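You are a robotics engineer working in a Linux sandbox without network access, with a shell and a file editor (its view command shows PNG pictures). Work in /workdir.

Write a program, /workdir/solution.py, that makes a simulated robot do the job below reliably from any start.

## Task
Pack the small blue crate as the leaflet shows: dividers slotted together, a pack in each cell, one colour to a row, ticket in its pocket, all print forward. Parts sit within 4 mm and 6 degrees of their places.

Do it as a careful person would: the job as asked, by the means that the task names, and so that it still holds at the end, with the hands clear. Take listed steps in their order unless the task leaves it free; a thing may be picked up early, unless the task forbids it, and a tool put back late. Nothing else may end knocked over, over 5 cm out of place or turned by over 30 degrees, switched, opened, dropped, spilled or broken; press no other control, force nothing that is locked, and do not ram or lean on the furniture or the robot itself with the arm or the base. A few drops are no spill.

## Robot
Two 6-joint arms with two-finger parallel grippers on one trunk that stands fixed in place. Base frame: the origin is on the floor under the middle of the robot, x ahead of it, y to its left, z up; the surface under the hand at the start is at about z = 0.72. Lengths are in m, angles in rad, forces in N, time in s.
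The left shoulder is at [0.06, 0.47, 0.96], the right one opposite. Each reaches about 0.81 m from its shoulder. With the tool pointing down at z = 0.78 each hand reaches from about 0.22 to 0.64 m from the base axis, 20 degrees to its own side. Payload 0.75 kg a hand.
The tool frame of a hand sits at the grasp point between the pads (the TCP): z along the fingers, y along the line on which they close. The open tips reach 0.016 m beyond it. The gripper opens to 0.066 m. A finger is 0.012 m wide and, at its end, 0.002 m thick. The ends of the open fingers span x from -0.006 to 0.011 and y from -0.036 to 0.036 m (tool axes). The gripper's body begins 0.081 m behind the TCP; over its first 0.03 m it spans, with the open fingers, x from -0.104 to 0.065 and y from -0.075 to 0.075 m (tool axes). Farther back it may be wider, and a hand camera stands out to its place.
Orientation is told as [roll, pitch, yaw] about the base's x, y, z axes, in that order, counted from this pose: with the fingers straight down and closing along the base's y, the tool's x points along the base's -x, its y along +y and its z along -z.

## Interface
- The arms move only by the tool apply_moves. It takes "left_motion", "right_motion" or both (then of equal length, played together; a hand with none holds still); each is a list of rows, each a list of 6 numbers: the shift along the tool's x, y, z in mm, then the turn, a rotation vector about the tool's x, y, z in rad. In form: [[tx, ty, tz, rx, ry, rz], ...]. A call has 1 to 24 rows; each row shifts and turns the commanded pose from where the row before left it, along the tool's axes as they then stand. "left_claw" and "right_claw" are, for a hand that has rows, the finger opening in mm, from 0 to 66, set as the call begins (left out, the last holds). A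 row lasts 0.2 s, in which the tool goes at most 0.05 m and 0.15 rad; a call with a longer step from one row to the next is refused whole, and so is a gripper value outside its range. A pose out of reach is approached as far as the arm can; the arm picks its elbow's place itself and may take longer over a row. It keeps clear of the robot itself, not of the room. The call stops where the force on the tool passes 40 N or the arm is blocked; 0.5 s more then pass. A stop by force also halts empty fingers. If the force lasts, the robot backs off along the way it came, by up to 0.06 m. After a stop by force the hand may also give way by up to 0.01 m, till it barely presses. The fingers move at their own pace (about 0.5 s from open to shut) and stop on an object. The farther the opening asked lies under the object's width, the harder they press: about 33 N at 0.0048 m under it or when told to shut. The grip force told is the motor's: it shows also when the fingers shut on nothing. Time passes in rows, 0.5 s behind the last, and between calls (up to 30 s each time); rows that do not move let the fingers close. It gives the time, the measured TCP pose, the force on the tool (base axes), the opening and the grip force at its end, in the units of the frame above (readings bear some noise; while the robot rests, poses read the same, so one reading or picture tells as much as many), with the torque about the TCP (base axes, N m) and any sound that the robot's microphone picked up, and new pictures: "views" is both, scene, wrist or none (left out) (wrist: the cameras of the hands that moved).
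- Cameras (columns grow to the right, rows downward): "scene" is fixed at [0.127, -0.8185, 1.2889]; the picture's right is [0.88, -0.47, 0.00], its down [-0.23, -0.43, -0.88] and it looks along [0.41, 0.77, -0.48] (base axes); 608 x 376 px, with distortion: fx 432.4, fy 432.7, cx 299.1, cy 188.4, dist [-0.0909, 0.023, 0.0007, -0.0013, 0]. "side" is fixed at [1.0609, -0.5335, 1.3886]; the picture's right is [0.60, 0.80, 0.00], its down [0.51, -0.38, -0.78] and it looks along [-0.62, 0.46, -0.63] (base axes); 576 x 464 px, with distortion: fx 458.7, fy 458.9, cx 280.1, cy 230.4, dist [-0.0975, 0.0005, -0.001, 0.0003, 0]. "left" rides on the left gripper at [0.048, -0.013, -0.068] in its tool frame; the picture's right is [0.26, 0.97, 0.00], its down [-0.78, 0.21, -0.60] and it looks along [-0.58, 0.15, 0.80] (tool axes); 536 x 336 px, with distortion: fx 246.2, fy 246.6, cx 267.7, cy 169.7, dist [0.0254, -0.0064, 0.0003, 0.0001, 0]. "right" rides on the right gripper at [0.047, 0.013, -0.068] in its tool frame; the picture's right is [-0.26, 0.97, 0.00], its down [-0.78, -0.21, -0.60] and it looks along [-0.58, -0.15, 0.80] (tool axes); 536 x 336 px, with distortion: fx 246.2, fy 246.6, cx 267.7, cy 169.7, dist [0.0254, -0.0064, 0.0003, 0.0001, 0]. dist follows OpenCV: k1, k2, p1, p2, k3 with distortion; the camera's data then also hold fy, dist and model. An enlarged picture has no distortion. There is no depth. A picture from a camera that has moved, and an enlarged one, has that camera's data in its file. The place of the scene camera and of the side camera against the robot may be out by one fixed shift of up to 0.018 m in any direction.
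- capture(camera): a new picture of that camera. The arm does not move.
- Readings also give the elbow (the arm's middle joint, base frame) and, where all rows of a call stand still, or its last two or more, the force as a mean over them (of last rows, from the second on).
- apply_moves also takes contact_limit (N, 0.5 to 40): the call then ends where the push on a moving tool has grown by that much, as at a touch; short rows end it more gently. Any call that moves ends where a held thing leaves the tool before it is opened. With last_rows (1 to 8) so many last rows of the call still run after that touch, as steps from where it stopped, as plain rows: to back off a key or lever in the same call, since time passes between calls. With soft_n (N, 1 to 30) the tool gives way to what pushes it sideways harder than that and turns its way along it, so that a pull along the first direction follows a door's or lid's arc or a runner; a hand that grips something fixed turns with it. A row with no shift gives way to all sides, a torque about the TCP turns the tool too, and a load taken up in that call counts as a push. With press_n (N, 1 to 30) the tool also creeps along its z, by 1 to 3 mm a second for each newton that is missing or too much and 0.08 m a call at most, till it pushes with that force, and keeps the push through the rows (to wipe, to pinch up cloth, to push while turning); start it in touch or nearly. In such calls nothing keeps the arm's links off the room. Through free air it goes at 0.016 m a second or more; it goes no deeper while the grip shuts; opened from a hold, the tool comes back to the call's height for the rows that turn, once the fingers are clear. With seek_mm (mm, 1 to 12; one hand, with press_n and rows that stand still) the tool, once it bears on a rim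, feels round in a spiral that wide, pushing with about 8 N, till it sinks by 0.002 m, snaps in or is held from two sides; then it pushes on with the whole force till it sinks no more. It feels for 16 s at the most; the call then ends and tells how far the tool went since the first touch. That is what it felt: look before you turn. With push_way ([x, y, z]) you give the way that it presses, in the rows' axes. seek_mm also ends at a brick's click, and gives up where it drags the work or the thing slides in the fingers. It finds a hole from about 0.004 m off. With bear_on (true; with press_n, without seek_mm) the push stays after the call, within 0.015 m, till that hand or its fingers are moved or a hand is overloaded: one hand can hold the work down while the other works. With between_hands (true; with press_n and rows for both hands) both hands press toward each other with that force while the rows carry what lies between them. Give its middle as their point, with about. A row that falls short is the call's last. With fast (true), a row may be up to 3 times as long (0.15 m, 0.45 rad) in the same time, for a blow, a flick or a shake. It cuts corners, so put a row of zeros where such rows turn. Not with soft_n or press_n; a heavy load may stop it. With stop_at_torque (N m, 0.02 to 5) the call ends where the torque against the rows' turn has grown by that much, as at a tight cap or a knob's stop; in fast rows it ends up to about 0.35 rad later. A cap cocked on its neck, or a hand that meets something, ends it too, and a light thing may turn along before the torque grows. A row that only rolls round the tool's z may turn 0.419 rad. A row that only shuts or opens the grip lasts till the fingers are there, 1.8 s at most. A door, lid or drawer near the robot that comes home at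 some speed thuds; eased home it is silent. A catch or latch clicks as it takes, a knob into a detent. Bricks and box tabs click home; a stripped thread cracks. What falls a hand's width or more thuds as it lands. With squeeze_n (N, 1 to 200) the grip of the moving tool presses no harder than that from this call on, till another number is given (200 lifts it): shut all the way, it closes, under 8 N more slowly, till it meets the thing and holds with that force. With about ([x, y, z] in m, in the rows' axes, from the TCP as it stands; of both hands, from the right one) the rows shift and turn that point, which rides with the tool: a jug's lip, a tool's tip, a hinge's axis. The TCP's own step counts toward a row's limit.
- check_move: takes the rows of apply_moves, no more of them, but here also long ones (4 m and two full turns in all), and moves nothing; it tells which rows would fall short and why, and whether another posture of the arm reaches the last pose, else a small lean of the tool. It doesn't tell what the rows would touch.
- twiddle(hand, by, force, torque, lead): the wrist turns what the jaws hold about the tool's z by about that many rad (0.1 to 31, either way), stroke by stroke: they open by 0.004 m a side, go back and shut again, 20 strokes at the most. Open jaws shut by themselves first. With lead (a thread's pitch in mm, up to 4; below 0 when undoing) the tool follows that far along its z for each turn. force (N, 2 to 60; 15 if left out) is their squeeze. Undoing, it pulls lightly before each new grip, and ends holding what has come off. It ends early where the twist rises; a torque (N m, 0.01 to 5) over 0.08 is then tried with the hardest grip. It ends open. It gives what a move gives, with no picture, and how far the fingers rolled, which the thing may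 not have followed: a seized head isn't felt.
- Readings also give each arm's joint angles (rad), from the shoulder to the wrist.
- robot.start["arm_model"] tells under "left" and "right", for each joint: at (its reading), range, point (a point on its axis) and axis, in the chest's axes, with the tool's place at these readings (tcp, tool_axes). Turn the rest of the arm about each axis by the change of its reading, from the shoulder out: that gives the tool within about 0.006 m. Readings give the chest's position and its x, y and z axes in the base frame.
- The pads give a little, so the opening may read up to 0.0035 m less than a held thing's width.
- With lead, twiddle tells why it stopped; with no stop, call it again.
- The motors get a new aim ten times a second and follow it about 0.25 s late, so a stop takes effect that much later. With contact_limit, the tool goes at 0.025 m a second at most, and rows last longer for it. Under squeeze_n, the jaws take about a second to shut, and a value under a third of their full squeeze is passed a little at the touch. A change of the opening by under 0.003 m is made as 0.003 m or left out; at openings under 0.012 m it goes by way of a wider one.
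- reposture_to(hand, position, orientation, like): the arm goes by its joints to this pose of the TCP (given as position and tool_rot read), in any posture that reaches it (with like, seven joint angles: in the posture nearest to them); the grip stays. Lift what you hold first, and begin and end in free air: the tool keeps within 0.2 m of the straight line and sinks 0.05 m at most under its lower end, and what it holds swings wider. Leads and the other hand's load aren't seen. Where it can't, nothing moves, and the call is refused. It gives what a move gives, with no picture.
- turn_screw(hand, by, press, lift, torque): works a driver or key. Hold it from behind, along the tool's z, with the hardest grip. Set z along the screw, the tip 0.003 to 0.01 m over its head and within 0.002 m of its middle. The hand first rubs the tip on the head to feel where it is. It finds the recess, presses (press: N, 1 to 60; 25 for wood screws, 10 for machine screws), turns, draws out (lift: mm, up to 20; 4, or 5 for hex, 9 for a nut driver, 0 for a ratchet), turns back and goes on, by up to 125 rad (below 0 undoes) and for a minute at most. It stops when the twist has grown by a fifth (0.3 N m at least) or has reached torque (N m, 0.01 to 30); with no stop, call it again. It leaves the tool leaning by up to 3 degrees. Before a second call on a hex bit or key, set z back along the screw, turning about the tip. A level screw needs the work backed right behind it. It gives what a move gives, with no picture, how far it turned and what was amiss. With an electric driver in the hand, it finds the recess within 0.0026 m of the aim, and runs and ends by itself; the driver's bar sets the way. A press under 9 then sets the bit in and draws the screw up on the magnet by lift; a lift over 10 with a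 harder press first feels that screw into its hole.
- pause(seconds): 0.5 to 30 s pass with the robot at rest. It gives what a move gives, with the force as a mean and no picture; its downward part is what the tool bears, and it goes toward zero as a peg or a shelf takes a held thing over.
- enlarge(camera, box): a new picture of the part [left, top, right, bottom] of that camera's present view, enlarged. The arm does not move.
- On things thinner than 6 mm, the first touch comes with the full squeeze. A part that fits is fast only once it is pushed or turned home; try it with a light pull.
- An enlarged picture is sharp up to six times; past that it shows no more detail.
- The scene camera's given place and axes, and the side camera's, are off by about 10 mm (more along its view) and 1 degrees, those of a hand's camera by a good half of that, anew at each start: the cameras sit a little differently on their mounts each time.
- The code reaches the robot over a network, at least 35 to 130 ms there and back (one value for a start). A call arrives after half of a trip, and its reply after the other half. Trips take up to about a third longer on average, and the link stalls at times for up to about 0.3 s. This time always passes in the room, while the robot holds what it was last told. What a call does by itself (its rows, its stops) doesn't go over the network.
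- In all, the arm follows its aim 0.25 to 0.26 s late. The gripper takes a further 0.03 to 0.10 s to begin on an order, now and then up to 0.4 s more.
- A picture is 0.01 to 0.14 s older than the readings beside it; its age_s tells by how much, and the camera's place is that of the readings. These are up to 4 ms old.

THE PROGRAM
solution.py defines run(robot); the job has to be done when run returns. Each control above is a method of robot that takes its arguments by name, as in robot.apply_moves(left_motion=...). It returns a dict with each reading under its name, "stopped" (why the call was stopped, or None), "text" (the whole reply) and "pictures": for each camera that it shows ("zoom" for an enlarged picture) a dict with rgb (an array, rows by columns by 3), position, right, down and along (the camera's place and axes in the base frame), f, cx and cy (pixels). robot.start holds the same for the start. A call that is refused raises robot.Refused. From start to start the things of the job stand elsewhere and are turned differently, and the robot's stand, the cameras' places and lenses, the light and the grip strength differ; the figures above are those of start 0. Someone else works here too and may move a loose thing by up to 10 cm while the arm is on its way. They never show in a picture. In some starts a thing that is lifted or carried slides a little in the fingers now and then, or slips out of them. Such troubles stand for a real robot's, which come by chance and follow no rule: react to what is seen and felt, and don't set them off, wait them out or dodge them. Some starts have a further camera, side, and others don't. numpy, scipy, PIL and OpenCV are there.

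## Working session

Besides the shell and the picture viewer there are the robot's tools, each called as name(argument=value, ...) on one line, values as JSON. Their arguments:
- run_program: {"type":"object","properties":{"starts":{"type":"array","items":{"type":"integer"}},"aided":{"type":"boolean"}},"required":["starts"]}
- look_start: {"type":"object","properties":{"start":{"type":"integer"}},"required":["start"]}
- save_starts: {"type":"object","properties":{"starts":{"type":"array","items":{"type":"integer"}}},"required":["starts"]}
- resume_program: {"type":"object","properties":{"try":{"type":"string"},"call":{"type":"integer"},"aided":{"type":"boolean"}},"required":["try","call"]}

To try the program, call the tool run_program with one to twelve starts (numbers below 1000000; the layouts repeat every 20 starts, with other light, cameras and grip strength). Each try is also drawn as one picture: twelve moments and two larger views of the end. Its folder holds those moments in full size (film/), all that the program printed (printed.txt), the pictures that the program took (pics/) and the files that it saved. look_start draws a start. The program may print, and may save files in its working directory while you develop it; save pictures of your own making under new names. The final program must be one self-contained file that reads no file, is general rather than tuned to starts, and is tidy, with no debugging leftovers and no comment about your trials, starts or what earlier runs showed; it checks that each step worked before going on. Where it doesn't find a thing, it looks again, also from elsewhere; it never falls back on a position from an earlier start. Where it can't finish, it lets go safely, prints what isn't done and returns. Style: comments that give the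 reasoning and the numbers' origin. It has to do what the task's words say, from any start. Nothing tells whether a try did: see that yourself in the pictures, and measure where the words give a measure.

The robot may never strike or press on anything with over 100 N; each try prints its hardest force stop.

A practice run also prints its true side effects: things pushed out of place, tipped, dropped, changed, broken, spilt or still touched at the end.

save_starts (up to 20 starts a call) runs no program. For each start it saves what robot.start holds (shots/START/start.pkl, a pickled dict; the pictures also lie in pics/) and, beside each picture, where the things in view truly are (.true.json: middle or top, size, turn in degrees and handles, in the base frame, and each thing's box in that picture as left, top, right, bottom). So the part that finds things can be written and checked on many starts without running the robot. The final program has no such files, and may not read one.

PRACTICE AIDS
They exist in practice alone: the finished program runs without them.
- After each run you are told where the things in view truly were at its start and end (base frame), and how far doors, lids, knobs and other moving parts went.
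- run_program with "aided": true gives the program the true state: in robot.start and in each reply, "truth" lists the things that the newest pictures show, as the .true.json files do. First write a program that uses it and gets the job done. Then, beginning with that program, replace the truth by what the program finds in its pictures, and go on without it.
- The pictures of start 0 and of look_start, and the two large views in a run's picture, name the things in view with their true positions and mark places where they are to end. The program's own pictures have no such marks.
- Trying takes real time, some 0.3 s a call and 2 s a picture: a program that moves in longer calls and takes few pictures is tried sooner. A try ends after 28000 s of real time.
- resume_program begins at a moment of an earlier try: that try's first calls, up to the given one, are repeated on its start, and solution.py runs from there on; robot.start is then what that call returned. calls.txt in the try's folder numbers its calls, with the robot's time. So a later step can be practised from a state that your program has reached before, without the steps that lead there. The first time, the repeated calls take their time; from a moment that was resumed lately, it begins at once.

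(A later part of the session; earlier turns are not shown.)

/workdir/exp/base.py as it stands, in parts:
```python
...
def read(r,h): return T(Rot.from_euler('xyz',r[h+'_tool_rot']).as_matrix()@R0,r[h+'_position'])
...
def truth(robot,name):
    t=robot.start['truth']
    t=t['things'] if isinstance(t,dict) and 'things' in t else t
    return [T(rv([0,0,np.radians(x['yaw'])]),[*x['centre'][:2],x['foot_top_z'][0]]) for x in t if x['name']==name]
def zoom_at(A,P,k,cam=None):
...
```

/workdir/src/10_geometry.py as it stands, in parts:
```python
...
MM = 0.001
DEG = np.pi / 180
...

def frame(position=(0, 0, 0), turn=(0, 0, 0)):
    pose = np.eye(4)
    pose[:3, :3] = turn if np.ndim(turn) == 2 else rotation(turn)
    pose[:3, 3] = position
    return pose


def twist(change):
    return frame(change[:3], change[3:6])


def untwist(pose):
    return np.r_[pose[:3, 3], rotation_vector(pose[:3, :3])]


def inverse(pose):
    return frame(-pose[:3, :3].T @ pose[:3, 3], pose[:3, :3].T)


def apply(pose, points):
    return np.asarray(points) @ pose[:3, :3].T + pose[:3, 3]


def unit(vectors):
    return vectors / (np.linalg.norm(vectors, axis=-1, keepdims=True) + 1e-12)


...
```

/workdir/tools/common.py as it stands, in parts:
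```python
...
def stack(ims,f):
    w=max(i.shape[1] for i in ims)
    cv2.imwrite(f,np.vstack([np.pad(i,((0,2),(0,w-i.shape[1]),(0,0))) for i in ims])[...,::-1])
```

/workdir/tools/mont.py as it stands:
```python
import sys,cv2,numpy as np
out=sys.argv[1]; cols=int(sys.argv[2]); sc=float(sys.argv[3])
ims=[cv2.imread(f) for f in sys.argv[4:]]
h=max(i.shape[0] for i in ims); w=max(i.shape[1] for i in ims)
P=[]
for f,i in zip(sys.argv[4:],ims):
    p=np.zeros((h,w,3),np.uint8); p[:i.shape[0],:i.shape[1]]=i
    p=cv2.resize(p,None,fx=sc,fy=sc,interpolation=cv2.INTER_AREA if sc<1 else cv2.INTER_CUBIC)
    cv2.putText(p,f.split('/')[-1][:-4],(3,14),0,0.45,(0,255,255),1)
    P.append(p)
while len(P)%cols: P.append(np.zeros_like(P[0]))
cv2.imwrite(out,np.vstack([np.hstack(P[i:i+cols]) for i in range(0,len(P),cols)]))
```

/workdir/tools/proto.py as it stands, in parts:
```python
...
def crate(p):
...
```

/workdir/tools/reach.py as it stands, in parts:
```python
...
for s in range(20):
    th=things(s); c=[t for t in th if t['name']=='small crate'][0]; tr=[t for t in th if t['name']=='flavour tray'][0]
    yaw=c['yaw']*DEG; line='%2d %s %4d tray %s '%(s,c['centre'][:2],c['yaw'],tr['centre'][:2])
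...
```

View /workdir/v/a.png

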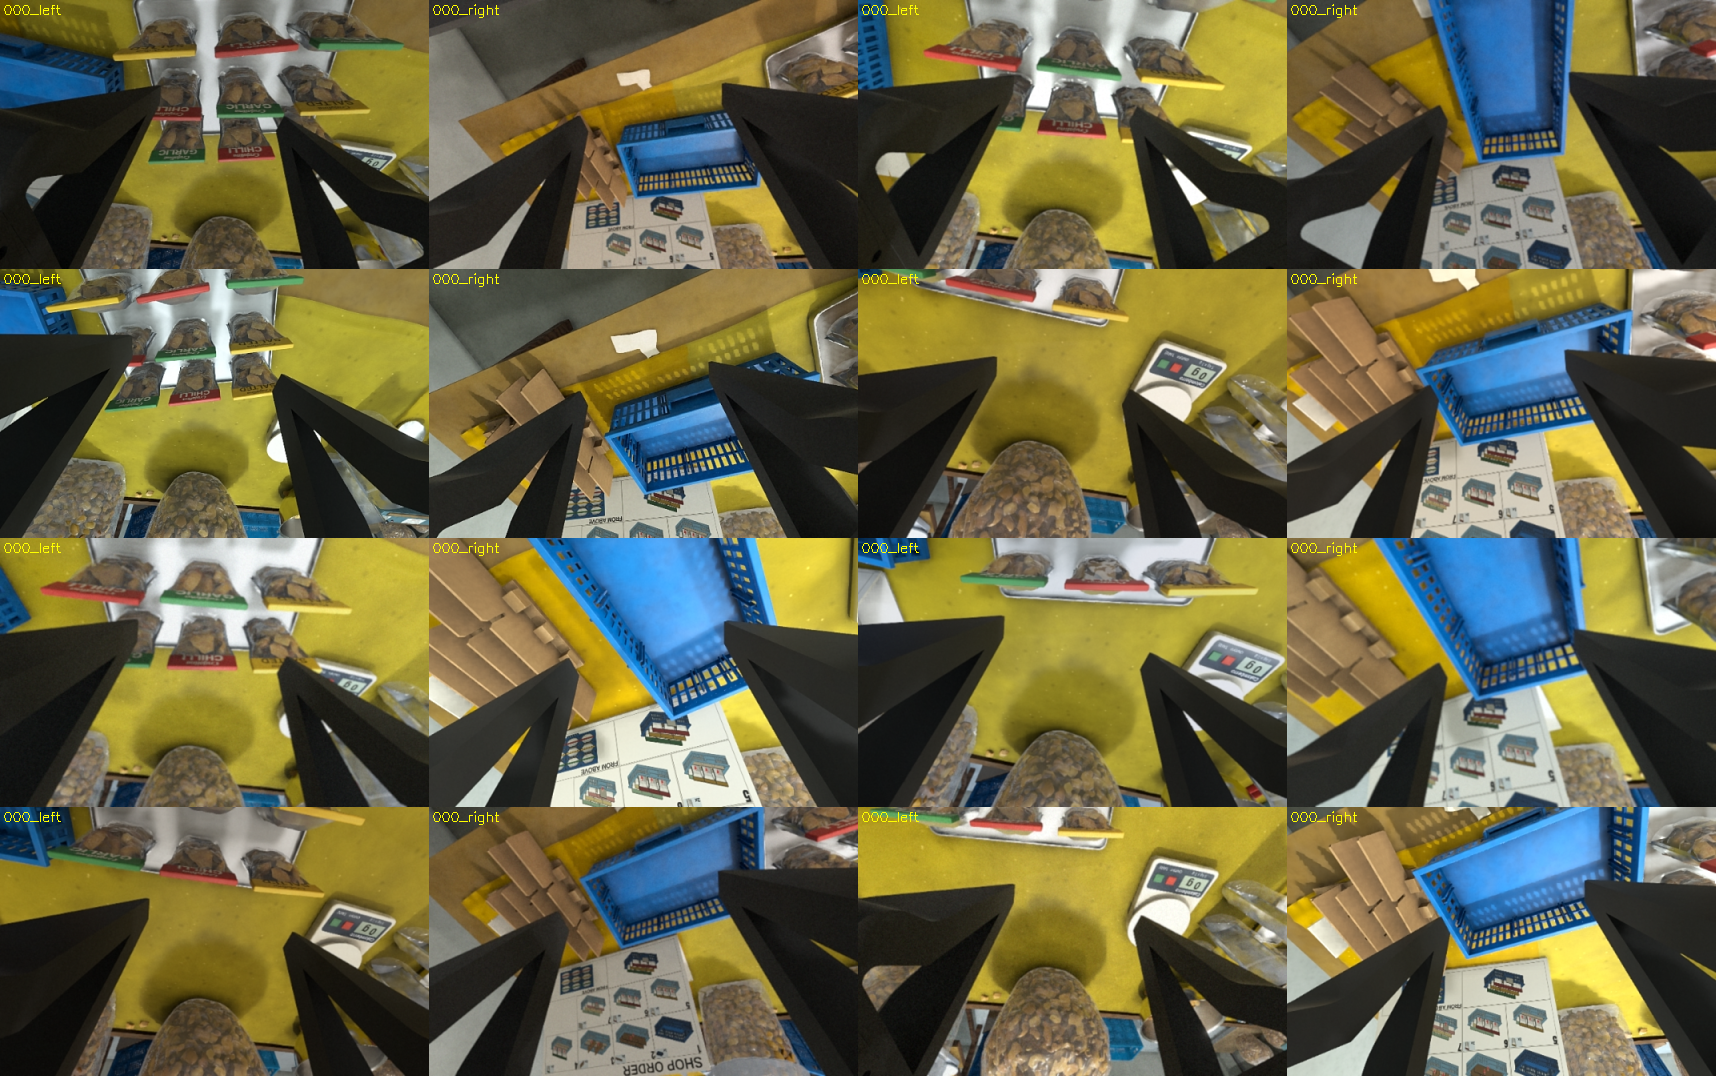

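```bash
cd /workdir && python -c "
import pickle;print({k:round(float(v),2) for k,v in pickle.load(open('tools/cp.pkl','rb')).items()})"; python tools/mont.py v/a.png 4 0.85 runs/005_start14/pics/{003,004,005,006,009,012,014,017,020,024,027,030,053,054,058,059}_zoom.png
```

```text
Traceback (most recent call last):
  File "<string>", line 2, in <module>
    import pickle;print({k:round(float(v),2) for k,v in pickle.load(open('tools/cp.pkl','rb')).items()})
                                 ~~~~~^^^
TypeError: only length-1 arrays can be converted to Python scalars
```

View /workdir/v/a.png

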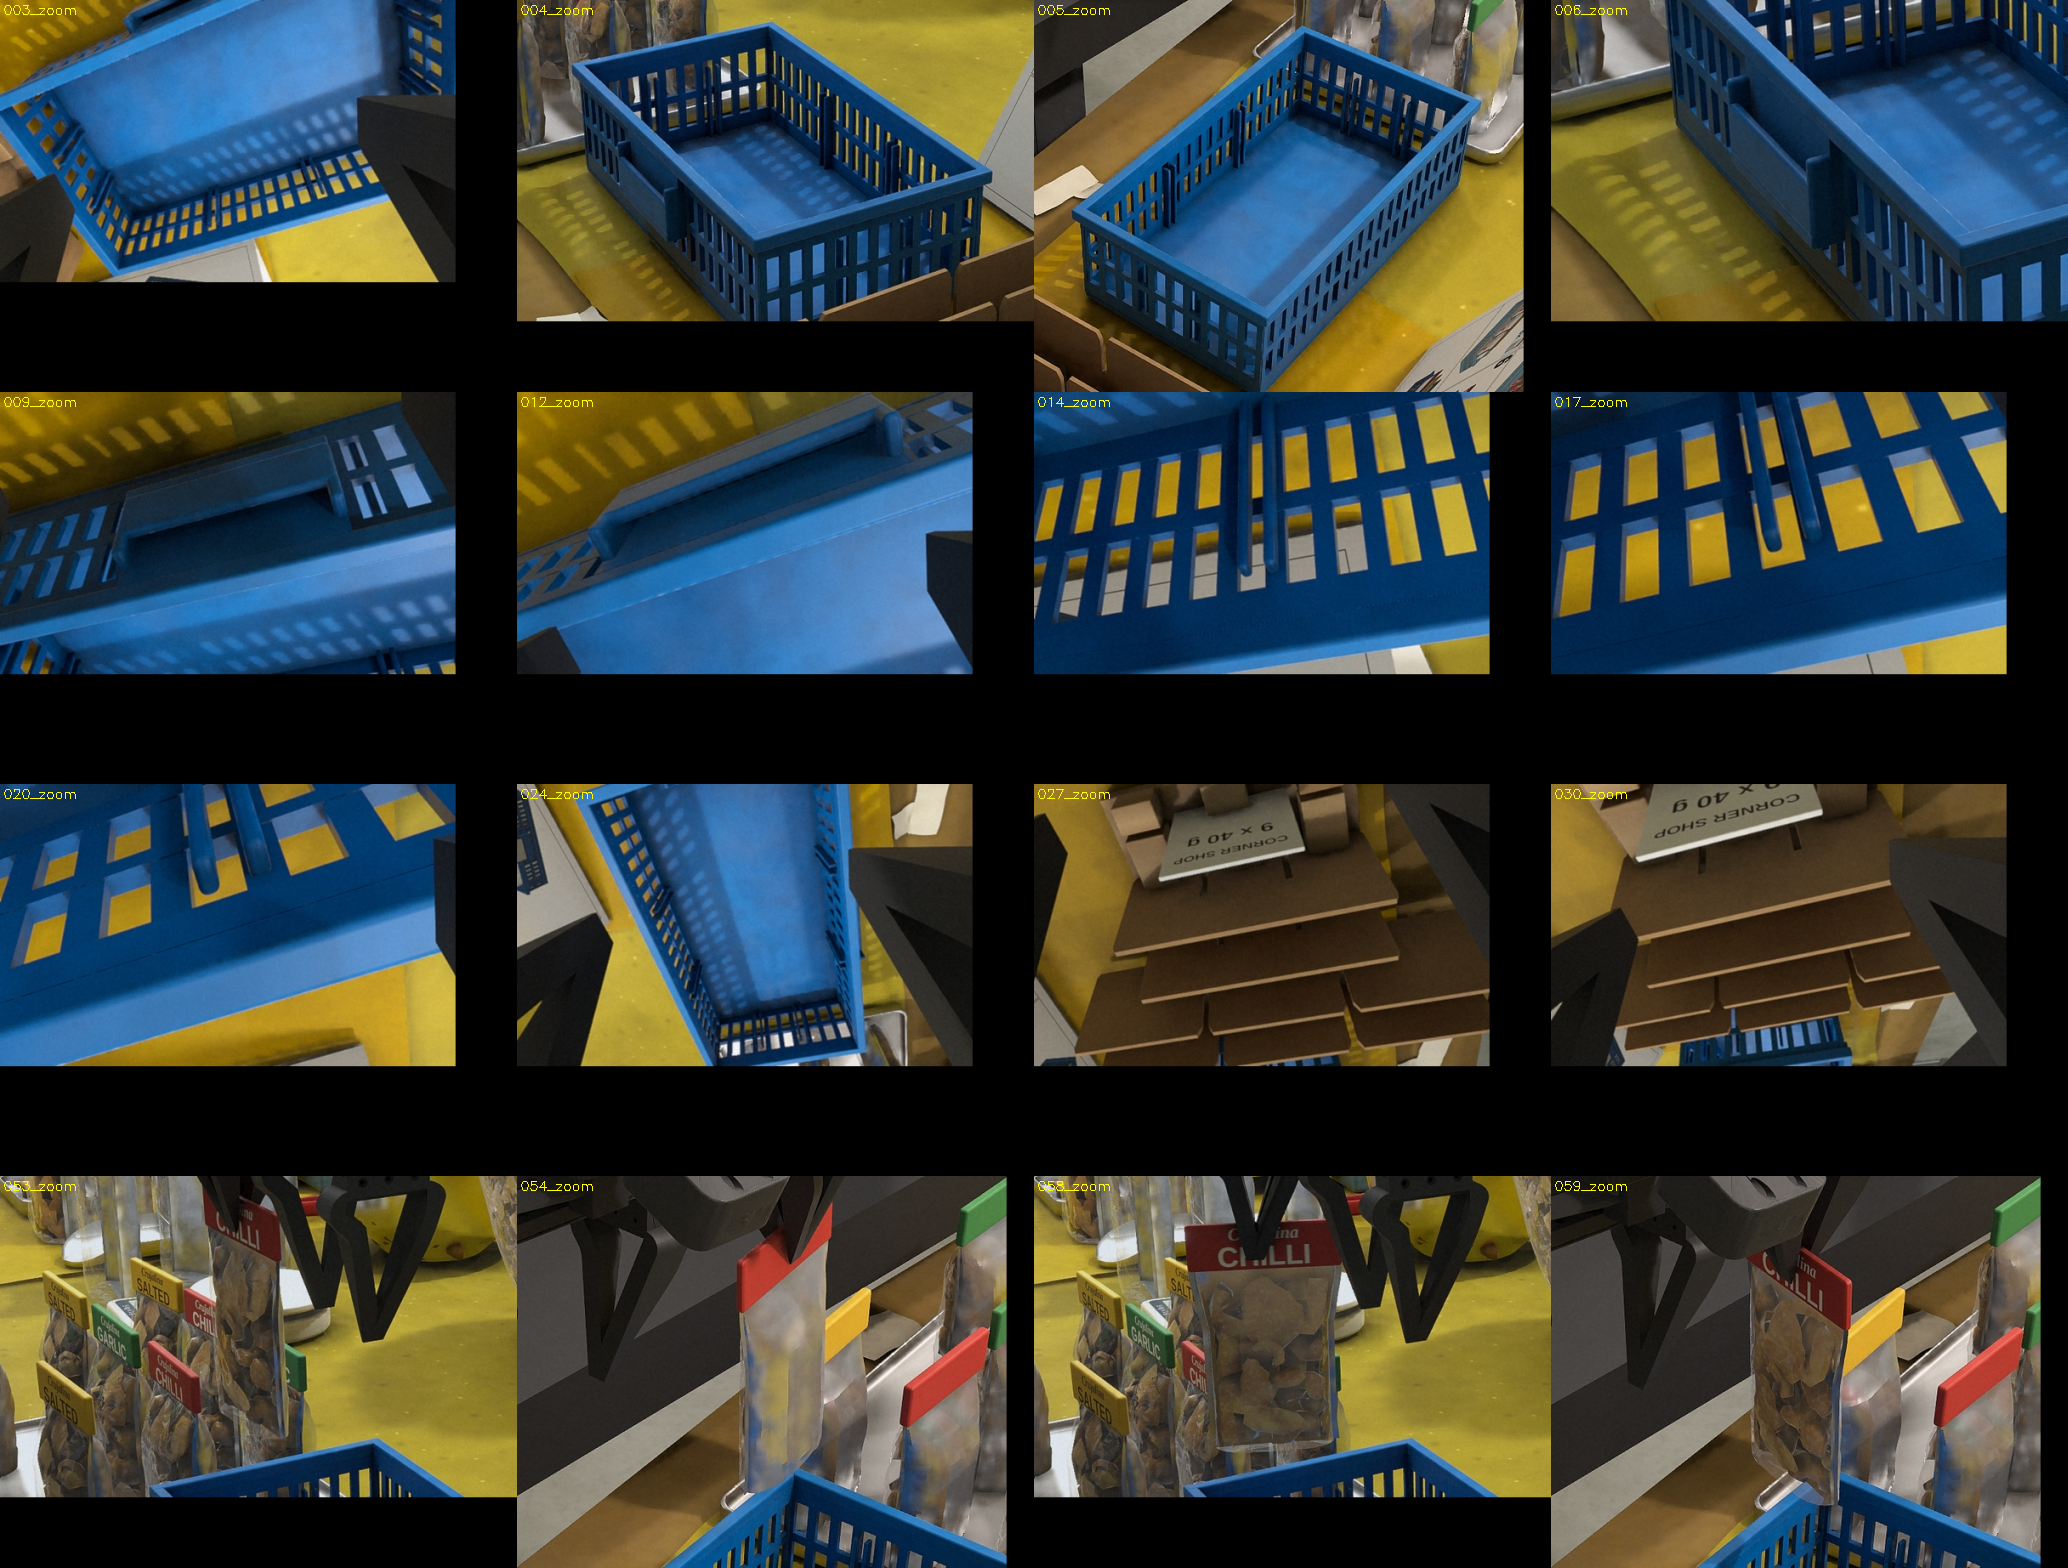

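```bash
cd /workdir && python -c "
import pickle,numpy as np;print({k:np.round(v,2).tolist() for k,v in pickle.load(open('tools/cp.pkl','rb')).items()})"
cat > src/30_vision.py <<'E'

# ---------------------------------------------------------------------------
# Vision: things are unions of boxes, found and measured by their edges
# ---------------------------------------------------------------------------

def box(x, y, z, radius=0):
    """A box between these bounds (mm), its edges rounded by the radius."""
    return [min(x), min(y), min(z), max(x), max(y), max(z), radius]


class Shape:
    """A union of boxes, with points spaced along its edges and a test for its colour."""

    def __init__(self, boxes, is_own=None, spacing=5):
        self.boxes, self.is_own = np.array(boxes, float) * MM, is_own
        rows, axes = [], np.eye(3)
        for bounds in self.boxes:
            middle, half = (bounds[3:6] + bounds[:3]) / 2, (bounds[3:6] - bounds[:3]) / 2 - bounds[6]
            for axis, one, two in itertools.product(range(3), (-1, 1), (-1, 1)):
                along, first, second = axes[axis], one * axes[axis - 2], two * axes[axis - 1]
                count = max(1, round(2 * half[axis] / (spacing * MM)))
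                rows += [np.r_[middle + half * (first + second + along * ((2 * k + 1) / count - 1)),
                               along, first, second, bounds[6]] for k in range(count)]
        rows = np.array(rows)
        corners = rows[:, :3] + rows[:, 12:] * (rows[:, 6:9] + rows[:, 9:12])
        # Where another box adjoins, there is no edge.
        buried = [self.contains(corners + 0.35 * MM * (one * rows[:, 6:9] + two * rows[:, 9:12]))
                  for one, two in ((1, -1), (-1, 1), (1, 1))]
        self.edges = rows[~np.any(buried, 0)]

    def contains(self, points, margin=0):
        points = points[..., None, :]
        return ((points > self.boxes[:, :3] - margin) & (points < self.boxes[:, 3:6] + margin)).all(-1).any(-1)

    def first_hit(self, eye, points):
        """Where the rays from the eye through the points first meet the shape; 1 is at the point itself."""
        rays = points - eye
        per_metre = (1 / np.where(abs(rays) < 1e-9, 1e-9, rays)).astype(np.float32)
        inset = 0.3 * self.boxes[:, 6:] + 0.05 * MM
        low = (self.boxes[:, :3] + inset - eye).astype(np.float32)
        high = (self.boxes[:, 3:6] - inset - eye).astype(np.float32)
        enter = np.zeros((len(points), len(low)), np.float32)
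        leave = np.full_like(enter, np.inf)
        for axis in range(3):
            one, two = per_metre[:, axis, None] * low[:, axis], per_metre[:, axis, None] * high[:, axis]
            enter, leave = np.maximum(enter, np.minimum(one, two)), np.minimum(leave, np.maximum(one, two))
        return np.where(enter < leave, enter, np.inf).min(1)


class View:
    """A picture and the pose of its camera in the base frame."""

    def __init__(self, camera, picture, pose):
        self.camera, self.pose = camera, pose
        self.rgb = np.asarray(picture["rgb"], np.float32)
        self.size = np.array(self.rgb.shape[1::-1])
        self.focal = np.array([picture["f"], picture.get("fy", picture["f"])])
        self.centre = np.array([picture["cx"], picture["cy"]]) - 0.5     # told from the first pixel's corner
        self.distortion = np.array(picture.get("dist", np.zeros(5)), float)

    def project(self, points):
        local = apply(inverse(self.pose), points)
        x, y = np.moveaxis(np.clip(local[..., :2] / np.maximum(local[..., 2:], MM), -1.6, 1.6), -1, 0)
        k1, k2, p1, p2, k3 = self.distortion
        r = x * x + y * y
        gain = 1 + r * (k1 + r * (k2 + r * k3))
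        return self.centre + self.focal * np.stack([x * gain + 2 * p1 * x * y + p2 * (r + 2 * x * x),
                                                    y * gain + p1 * (r + 2 * y * y) + 2 * p2 * x * y], -1)

    def shows(self, points):
        pixels = self.project(points)
        return (self.depth(points) > 0.02) & ((pixels > 3) & (pixels < self.size - 4)).all(-1)

    def depth(self, points):
        return (points - self.pose[:3, 3]) @ self.pose[:3, 2]

    def on_level(self, pixels, height):
        """Where the rays through these pixels come down to that height."""
        flat = cv2.undistortPoints(((pixels - self.centre) / self.focal)[:, None], np.eye(3), self.distortion)[:, 0]
        rays = np.c_[flat, np.ones(len(flat))] @ self.pose[:3, :3].T
        return self.pose[:2, 3] + rays[:, :2] * (height - self.pose[2, 3]) / np.minimum(rays[:, 2:], -0.01)

    def colours(self, pixels):
        pixels = np.asarray(pixels, np.float32)
        if not pixels.size:
            return np.zeros(pixels.shape[:-1] + (3,), np.float32)
        grid = pixels.reshape(len(pixels), -1, 2)
        return cv2.remap(self.rgb, grid, None, cv2.INTER_CUBIC, borderMode=cv2.BORDER_REPLICATE).reshape(
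            pixels.shape[:-1] + (3,))

    @functools.cached_property
    def outlines(self):
        """All edges of the picture, once for each side: pixel, outward normal, colours inside and outside."""
        smooth = cv2.GaussianBlur(self.rgb, (0, 0), 0.7)
        dx, dy = (cv2.Scharr(smooth, -1, *order, scale=1 / 32) for order in ((1, 0), (0, 1)))
        strength = np.sqrt((dx * dx + dy * dy).sum(2))
        angle = np.arctan2(cv2.GaussianBlur((2 * dx * dy).sum(2), (0, 0), 1.3),
                           cv2.GaussianBlur((dx * dx - dy * dy).sum(2), (0, 0), 1.3)) / 2
        normals = np.dstack([np.cos(angle), np.sin(angle)])
        pixels = np.dstack(np.meshgrid(*map(np.arange, self.size))).astype(np.float32)
        before, after = (cv2.remap(strength, pixels + side * normals, None, cv2.INTER_LINEAR) for side in (-1, 1))
        crest = (strength > 0.6 * LEAST_CONTRAST) & (strength >= before) & (strength > after)
        one, two = (cv2.remap(smooth, pixels + side * normals, None, cv2.INTER_LINEAR)[crest] for side in (-1.5, 1.5))
        shift = ((after - before) / (2 * (2 * strength - before - after) + 1e-6))[crest, None]
        pixels, normals = pixels[crest] + shift * normals[crest], normals[crest]
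        return np.r_[pixels, pixels], np.r_[normals, -normals], np.r_[one, two], np.r_[two, one]


LEAST_CONTRAST = 6      # grey levels a pixel; the cameras' grain stays under this

Edges = collections.namedtuple("Edges", "points slopes offsets width floor view")
Fit = collections.namedtuple("Fit", "pose share count covariance edges matched")


def is_robot(colours):
    """The arms and fingers are a dark grey."""
    brightest = colours.max(-1)
    return (brightest < 80) & (brightest - colours.min(-1) < 8 + 0.2 * brightest)


def visible_edges(view, shape, pose, others, outline_only):
    """The shape's edge points that this camera should see, with their direction and outward normal."""
    eye = apply(inverse(pose), view.pose[:3, 3])
    rows = shape.edges[view.shows(apply(pose, shape.edges[:, :3]))]
    middles, along, first, second, radius = np.split(rows, [3, 6, 9, 12], 1)
    sight = eye - middles
    one, two = (sight * first).sum(1), (sight * second).sum(1)
    outline = (one > 0) != (two > 0)
    # The light comes from above, so a top face stands out from the side face below it.
    crease = ((first + second)[:, 2] > 0.5) & (np.minimum(one, two) > 0.15 * np.hypot(one, two))
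    normals = unit(np.cross(sight, along))
    normals *= np.sign(np.where(outline, (normals * (first + second)).sum(1), -normals[:, 2]))[:, None]
    bulge = np.where(outline[:, None], normals, unit(first + second))
    keep = outline | (crease & (not outline_only))
    points, along, normals, bulge, radius, outline = (
        part[keep] for part in (middles + bulge * radius, along, normals, bulge, radius, outline))

    depth = view.depth(apply(pose, points))
    aside = normals * 2 * depth[:, None] / view.focal[0]
    behind = shape.first_hit(eye, points + aside + 0.3 * radius * normals)
    keep = shape.first_hit(eye, points + bulge * (0.3 * radius + 0.1 * MM)) > 1 - 0.3 * MM / depth
    keep &= np.isinf(behind) if outline_only else (behind > 1 + MM / depth) | ~outline
    for other, other_pose in others:
        into = inverse(other_pose) @ pose
        for side in (-1, 1):
            keep &= other.first_hit(apply(into, eye), apply(into, points + side * aside)) > 1
    return points[keep], along[keep], normals[keep], outline[keep], np.isinf(behind[keep])


def find_edges(view, shape, pose, reach, others=(), outline_only=False):
    """For each visible edge point, the offsets (pixels) of the three nearest edges in the picture that could be it."""
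    points, along, normals, outline, free = visible_edges(view, shape, pose, others, outline_only)
    pixels = view.project(apply(pose, points))
    tangents = unit(view.project(apply(pose, points + 0.1 * MM * along)) - pixels)
    across = tangents[:, ::-1] * [1, -1]
    scale = ((view.project(apply(pose, points + 0.1 * MM * normals)) - pixels) * across).sum(1) / (0.1 * MM)
    across, scale = across * np.sign(scale)[:, None], abs(scale)
    width = np.clip(reach * scale, 2, 40)
    span = np.ceil(width.max(initial=2)) + 2
    steps = np.arange(-span, span + 0.1, 0.5)
    line = pixels[:, None] + steps[:, None] * across[:, None]
    profile = sum(view.colours(line + shift * tangents[:, None]) for shift in (-1, 0, 1)) / 3
    change = np.linalg.norm(profile[:, 2:] - profile[:, :-2], axis=2)
    before, here, after = change[:, 2:-4], change[:, 3:-3], change[:, 4:-2]
    inside, outside = profile[:, :-8], profile[:, 8:]
    good = (here >= before) & (here > after) & (here > LEAST_CONTRAST) & (abs(steps[4:-4]) <= width[:, None])
    good &= shape.is_own(inside, outside, outline[:, None], free[:, None])
    good &= here > 0.3 * (here * good).max(1, keepdims=True, initial=0)
    offsets = np.where(good, steps[4:-4] + 0.25 * (after - before) / np.maximum(2 * here - before - after, 1e-6), 1e3)
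    offsets = np.take_along_axis(offsets, np.argsort(abs(offsets), 1)[:, :3], 1)
    keep = ~is_robot(inside[:, len(steps) // 2 - 4])
    slopes = np.c_[normals, np.cross(points, normals)] * scale[:, None]
    floor = np.hypot(0.5, 0.2 * MM * scale)         # the pictures' and the models' own inexactness
    return Edges(points[keep], slopes[keep], offsets[keep], width[keep], floor[keep], np.full(keep.sum(), view))


def nearest_miss(shifts, offsets):
    misses = shifts[..., None] - offsets
    return np.take_along_axis(misses, abs(misses).argmin(-1)[..., None], -1)[..., 0]


def fit(views, shape, pose, spread, reaches, others=(), outline_only=False):
    """Move the shape from this pose until its edges lie on those of the pictures.

    The columns of spread are the changes of pose that are to be expected (one standard deviation each, in the
    shape's axes); reaches tell how far from each edge to search (mm), round by round.
    """
    freedoms = spread.shape[1]
    moved, information = np.zeros(freedoms), np.eye(freedoms)
    for number, reach in enumerate(reaches):
        found = [find_edges(view, shape, pose, reach * MM, others, outline_only) for view in views]
        edges = Edges(*map(np.concatenate, zip(*found)))
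        slopes, step, narrowing = edges.slopes @ spread, np.zeros(freedoms), (2, 3, 4, 6, 8)
        if number == 0 and len(slopes):
            # Neighbouring edges look alike, so begin with the best of many guesses, not with the nearest edges.
            random = np.random.default_rng(0)
            guesses = random.normal(size=(2000, freedoms)) * np.linspace(0, 1.5, 2000)[:, None]
            some = random.permutation(len(slopes))[:250]
            misses = nearest_miss(guesses @ slopes[some].T, edges.offsets[some]) / (edges.width[some] / 4)
            step, narrowing = guesses[(2 / (1 + misses ** 2)).sum(1).argmax()], (4, 4, 5, 6, 8)
        for part in narrowing:
            scatter = np.maximum(edges.width / part, edges.floor)
            misses = nearest_miss(slopes @ step, edges.offsets)
            # Neighbouring points err together, so four of them count as one.
            weights = 0.25 / (scatter * (1 + (misses / scatter) ** 2)) ** 2
            information = np.eye(freedoms) + slopes.T @ (slopes * weights[:, None])
            step = step - np.linalg.solve(information, moved + step + slopes.T @ (weights * misses))
        moved, pose = moved + step, pose @ twist(spread @ step)
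    matched = abs(nearest_miss(slopes @ step, edges.offsets)) < 2 * edges.floor
    covariance = spread @ np.linalg.inv(information) @ spread.T
    return Fit(pose, matched.sum() / max(len(matched), 1), matched.sum(), covariance, edges, matched)


def spread_about(pivot, shifts, turns):
    """A spread of shifts (mm) along and turns (degrees) about the axes of a pivot, given in the shape's frame."""
    axes = pivot[:3, :3]
    columns = np.block([[axes, np.cross(pivot[:3, 3], axes.T).T], [np.zeros((3, 3)), axes]])
    return columns * np.r_[np.broadcast_to(shifts, 3) * MM, np.broadcast_to(turns, 3) * DEG]


def search_upright(views, is_own, lines, middle, radius, cell, count):
    """The likeliest places (x, y, yaw up to a half turn) of an upright thing within a radius of the middle.

    lines are its level edges: (height, direction of the outward normal in quarter turns, distance from the
    thing's middle, length). Every edge of the pictures votes for the places at which it would be one of these.
    """
    votes = {}
    for number, view in enumerate(views):
        pixels, normals, inside, outside = view.outlines
        own = is_own(inside, outside, True, True) | is_own(inside, outside, False, False)
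        for height in {line[0] for line in lines} if own.any() else ():
            places = view.on_level(pixels[own], height)
            tangents = unit(view.on_level(pixels[own] + normals[own, ::-1] * [-1, 1], height) - places)
            near = np.linalg.norm(places - middle, axis=1) < radius
            votes[number, height] = (places[near] - middle) @ [1, 1j], (tangents[near] @ [1, 1j]) * 1j
    size = 2 * int(radius / cell) + 3
    best, best_yaw = np.zeros((size, size), np.float32), np.zeros((size, size))
    for yaw in np.arange(0, np.pi, 2 * cell / max(line[3] for line in lines)):
        score, turn = np.zeros((size, size), np.float32), np.exp(1j * yaw)
        for (_, level), (places, normals) in votes.items():
            for height, quarter, distance, length in lines:
                if height == level:
                    facing = (normals / (turn * 1j ** quarter)).real > np.cos(10 * DEG)
                    spots = (places[facing] / turn - distance * 1j ** quarter) / cell
                    marks = np.zeros_like(score)
                    marks[np.rint(spots.imag).astype(int).clip(-(size // 2), size // 2) + size // 2,
                          np.rint(spots.real).astype(int).clip(-(size // 2), size // 2) + size // 2] = 1
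                    score += cv2.blur(marks, (round(length / cell) | 1, 1)[::1 if quarter % 2 else -1]) * length
        back = cv2.getRotationMatrix2D((size // 2, size // 2), -yaw / DEG, 1)
        score = cv2.warpAffine(cv2.GaussianBlur(score, (0, 0), 0.8), back, (size, size))
        best, best_yaw = np.maximum(best, score), np.where(score > best, yaw, best_yaw)
    peaks = np.argwhere((best == cv2.dilate(best, np.ones((int(0.03 / cell) | 1,) * 2))) & (best > 0))
    peaks = peaks[np.argsort(-best[tuple(peaks.T)])[:count]]
    return [(*(middle + (peak[::-1] - size // 2) * cell), best_yaw[tuple(peak)]) for peak in peaks]

E
cat > src/40_things.py <<'E'

# ---------------------------------------------------------------------------
# The things of the job; sizes in mm, measured on enlarged pictures of them
# ---------------------------------------------------------------------------

TABLE = 0.72
BOTH = (-1, 1)


def is_blue(colours):
    return colours[..., 2] - colours[..., 0] > 0.2 * (colours[..., 2] + colours[..., 0]) + 6


def lighter(inside, outside):
    return inside.sum(-1) > 1.15 * outside.sum(-1)


def crate_edge(inside, outside, outline, free):
    """Whether these colours could lie inside and outside an edge of the crate.

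    The edge is an outline or else a crease; it is free where no part of the crate lies behind it.
    """
    return is_blue(inside) & ~is_robot(outside) & np.where(
        outline, np.where(free, ~is_blue(outside), True), is_blue(outside) & lighter(inside, outside))


def crate_boxes():
    """The crate's origin is under its middle, x along it, and the pocket (its front) faces -y."""
    boxes = [box((-138, 138), (-76.5, 76.5), (0, 5)), box((-42.4, 42.4), (-80, -85), (26, 82)),
             box((-40, 40), (-93.4, -90.4), (30, 62), 1)]
    for side in BOTH:
        long_wall, short_wall = (side * 76.5, side * 80), (side * 138, side * 141.5)
        for band in ((0, 18), (41, 47), (70, 82)):
            boxes += [box((-141.5, 141.5), long_wall, band), box(short_wall, (-76.5, 76.5), band)]
        boxes += [box((k * 13.9 - 2.75, k * 13.9 + 2.75), long_wall, (18, 70)) for k in range(-10, 11)]
        boxes += [box(short_wall, (k * 15.5 - 2.75, k * 15.5 + 2.75), (18, 70)) for k in range(-5, 6)]
        boxes += [box((-146, 146), (side * 76.5, side * 84.5), (79.5, 88), 0.9),
                  box((side * 138, side * 146), (-84.5, 84.5), (79.5, 88), 0.9),
                  box((side * 36.5, side * 40), (-84.5, -93.4), (30, 71), 1)]
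        for groove, rib in itertools.product(BOTH, BOTH):
            boxes += [box((groove * 46 + rib * 2.3, groove * 46 + rib * 5.3), (side * 76.5, side * 71.5), (5, 66), 1),
                      box((side * 138, side * 133), (groove * 25.5 + rib * 2.3, groove * 25.5 + rib * 5.3), (5, 66), 1)]
    return boxes


CRATE = Shape(crate_boxes(), crate_edge)
CRATE_HULL = Shape([box((-146, 146), (-84.5, 84.5), (79.5, 88), 0.9), box((-141.5, 141.5), (-80, 80), (0, 81))],
                   crate_edge)
CRATE_LINES = [(TABLE + height * MM, quarter, halves[quarter % 2] * MM, 2 * halves[1 - quarter % 2] * MM)
               for height, halves in ((88, (146, 84.5)), (0, (141.5, 80))) for quarter in range(4)]
E
sed -i '1s/.*/import collections\nimport functools\nimport itertools/' src/10_geometry.py
cat > tools/lib.py <<'E'
import glob,pickle,json,time,sys,types
for _f in sorted(glob.glob('/workdir/src/*.py')): exec(compile(open(_f).read(),_f,'exec'))
np.set_printoptions(precision=2,suppress=True,linewidth=190)
I4=np.eye(4)
def sh(M): v=untwist(M); return np.round(np.r_[v[:3]*1000,np.degrees(v[3:])],2)
def told(p):
    U,_,V=np.linalg.svd(np.column_stack([p['right'],p['down'],p['along']])); return frame(p['position'],U@V)
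def loadpic(f):
    p=json.load(open(f[:-4]+'.json')); p['rgb']=cv2.imread(f)[...,::-1].copy(); return p
def draw(view,fits,s=1.5,txt=''):
    im=cv2.resize(view.rgb.astype(np.uint8),None,fx=s,fy=s,interpolation=cv2.INTER_CUBIC)
    for F in fits:
        if F is None: continue
        k=np.array([v is view for v in F.edges.view],bool)
        for p,e in zip(view.project(apply(F.pose,F.edges.points[k])),F.matched[k]): cv2.circle(im,tuple(np.round(((p+.5)*s-.5)*8).astype(int)),8,(0,255,0) if e else (255,0,255),-1,cv2.LINE_AA,3)
    cv2.putText(im,txt,(3,14),0,.5,(0,255,255),1)
    return im
def grid(ims,cols,f='/workdir/v/a.png'):
    h=max(i.shape[0] for i in ims); w=max(i.shape[1] for i in ims)
    P=[np.pad(i,((0,h-i.shape[0]),(0,w-i.shape[1]),(0,0))) for i in ims]
    while len(P)%cols: P.append(np.zeros_like(P[0]))
    cv2.imwrite(f,np.vstack([np.hstack(P[i:i+cols]) for i in range(0,len(P),cols)])[...,::-1])
def true_things(s):
    th={}
    for f in glob.glob(f'/workdir/shots/{s%20}/pics/*.true.json'):
        for t in json.load(open(f))['things']: th[(t['name'],tuple(t['centre']))]=t
    return list(th.values())
def true_pose(t):
    return frame([*t['centre'][:2],t['foot_top_z'][0]],[0,0,t['yaw']*DEG])@frame([0,.0045*(t['name']=='small crate'),0])
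E
cat > tools/t1.py <<'E'
from lib import *
def spot(view):
    res=[]
    for x,y,yaw in search_upright([view],crate_edge,CRATE_LINES,np.array([.42,0]),.5,.008,3):
        P=frame([x,y,TABLE],[0,0,yaw])
        F=fit([view],CRATE_HULL,P,spread_about(I4,[8,8,12],[3,3,3]),[25,14,8],outline_only=True)
        F=fit([view],CRATE,F.pose,spread_about(I4,4,1),[5,3,2]); res.append(F)
        if F.share>.5: break
    return max(res,key=lambda F:F.share*min(F.count,200),default=None)
for run in sorted(glob.glob('runs/006_*')):
    LOG=pickle.load(open(run+'/log.pkl','rb')); o=[]; t=time.time()
    for e in LOG[1:]:
        if e['tag']=='look':
            p=e['pics'][0]; F=spot(View('x',p,told(p))); o.append('%d'%(F.share*100) if F else '--')
    print(run,' '.join(o),'%.2f s'%((time.time()-t)/len(o)))
for cam in('scene','right'):
  o=[]
  for s in range(20):
    p=pickle.load(open(f'shots/{s}/start.pkl','rb'))['pictures'][cam]; F=spot(View('x',p,told(p))); C=true_pose([t for t in true_things(s) if t['name']=='small crate'][0])
    o.append('%d/%d:%d'%(F.share*100,F.count,np.linalg.norm(F.pose[:2,3]-C[:2,3])*1000))
  print(cam,*o)
E
cd /workdir && PYTHONPATH=tools python tools/t1.py
```

```text
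{'IX': 137.97, 'IY': 76.51, 't': 3.5, 'OX': 146, 'OY': 84.47, 'H': 88, 'rz': 79.14, 'fl': 5, 'z1': 18.01, 'z2': 41.06, 'z3': 47.03, 'z4': 70.15, 'px': 13.9, 'wx': 5.48, 'py': 15.5, 'wy': 5.51, 'gx': 46.01, 'gy': 25.6, 'gap': 4.48, 'rt': 3.11, 'rd': 4.57, 'rh': 65.71, 'rr': 0.87, 'r2': -0.01, 'PX': 42.39, 'PY': 93.17, 'pw': 36.6, 'po': 40.02, 'pz0': 31.34, 'pz1': 62.03, 'pz2': 71.26, 'pl': 0.05, 'plz': 25.77, 'c0': [-0.43, -0.37]}Traceback (most recent call last):
  File "/workdir/tools/t1.py", line 1, in <module>
    from lib import *
  File "/workdir/tools/lib.py", line 2, in <module>
    for _f in sorted(glob.glob('/workdir/src/*.py')): exec(compile(open(_f).read(),_f,'exec'))
                                                      ~~~~^^^^^^^^^^^^^^^^^^^^^^^^^^^^^^^^^^^^
  File "/workdir/src/10_geometry.py", line 5, in <module>
    import cv2
ModuleNotFoundError: No module named 'cv2'
```

```bash
cd /workdir && python tools/t1.py
```

```text
runs/006_start1 58 68 72 67 69 44 59 64 78 77 48 51 60 57 55 79 60 75 65 73 57 66 58 61 63 70 63 70 57 63 61 60 62 69 63 64 0.28 s
runs/006_start10 86 75 53 65 79 79 83 82 78 82 78 84 80 82 76 42 74 81 81 73 71 74 68 77 70 72 73 70 73 74 72 74 72 68 75 77 0.24 s
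runs/006_start12 69 66 66 70 63 62 70 39 70 72 51 70 66 64 61 52 68 63 65 50 74 68 71 73 71 66 70 65 66 73 71 37 64 76 69 59 0.28 s
runs/006_start16 76 68 30 78 81 72 79 79 79 74 77 81 80 77 78 83 67 82 75 80 52 75 78 75 81 79 72 65 72 75 75 49 69 48 76 26 0.24 s
runs/006_start4 78 71 79 72 77 74 78 75 64 71 76 72 81 77 81 82 78 75 69 77 74 73 77 74 75 60 67 72 58 47 47 77 76 71 75 51 0.21 s
runs/006_start9 74 74 74 81 78 80 82 83 81 75 75 80 61 79 82 83 84 77 72 57 64 62 68 66 62 57 69 77 73 66 64 70 68 32 66 71 0.19 s
scene 57/814:5 49/521:20 58/878:21 49/767:23 41/626:56 39/588:15 42/642:25 56/886:23 49/756:44 64/983:8 69/1220:14 58/849:14 57/946:15 59/965:15 48/713:18 48/801:46 56/895:20 38/558:20 53/802:52 55/888:5
right 64/860:32 66/783:10 78/900:27 77/950:12 72/933:19 76/923:23 63/936:3 73/840:31 58/790:2 77/890:10 77/758:8 66/915:11 68/645:12 75/877:22 62/850:31 54/774:19 73/953:7 76/761:1 75/907:3 70/756:8
```

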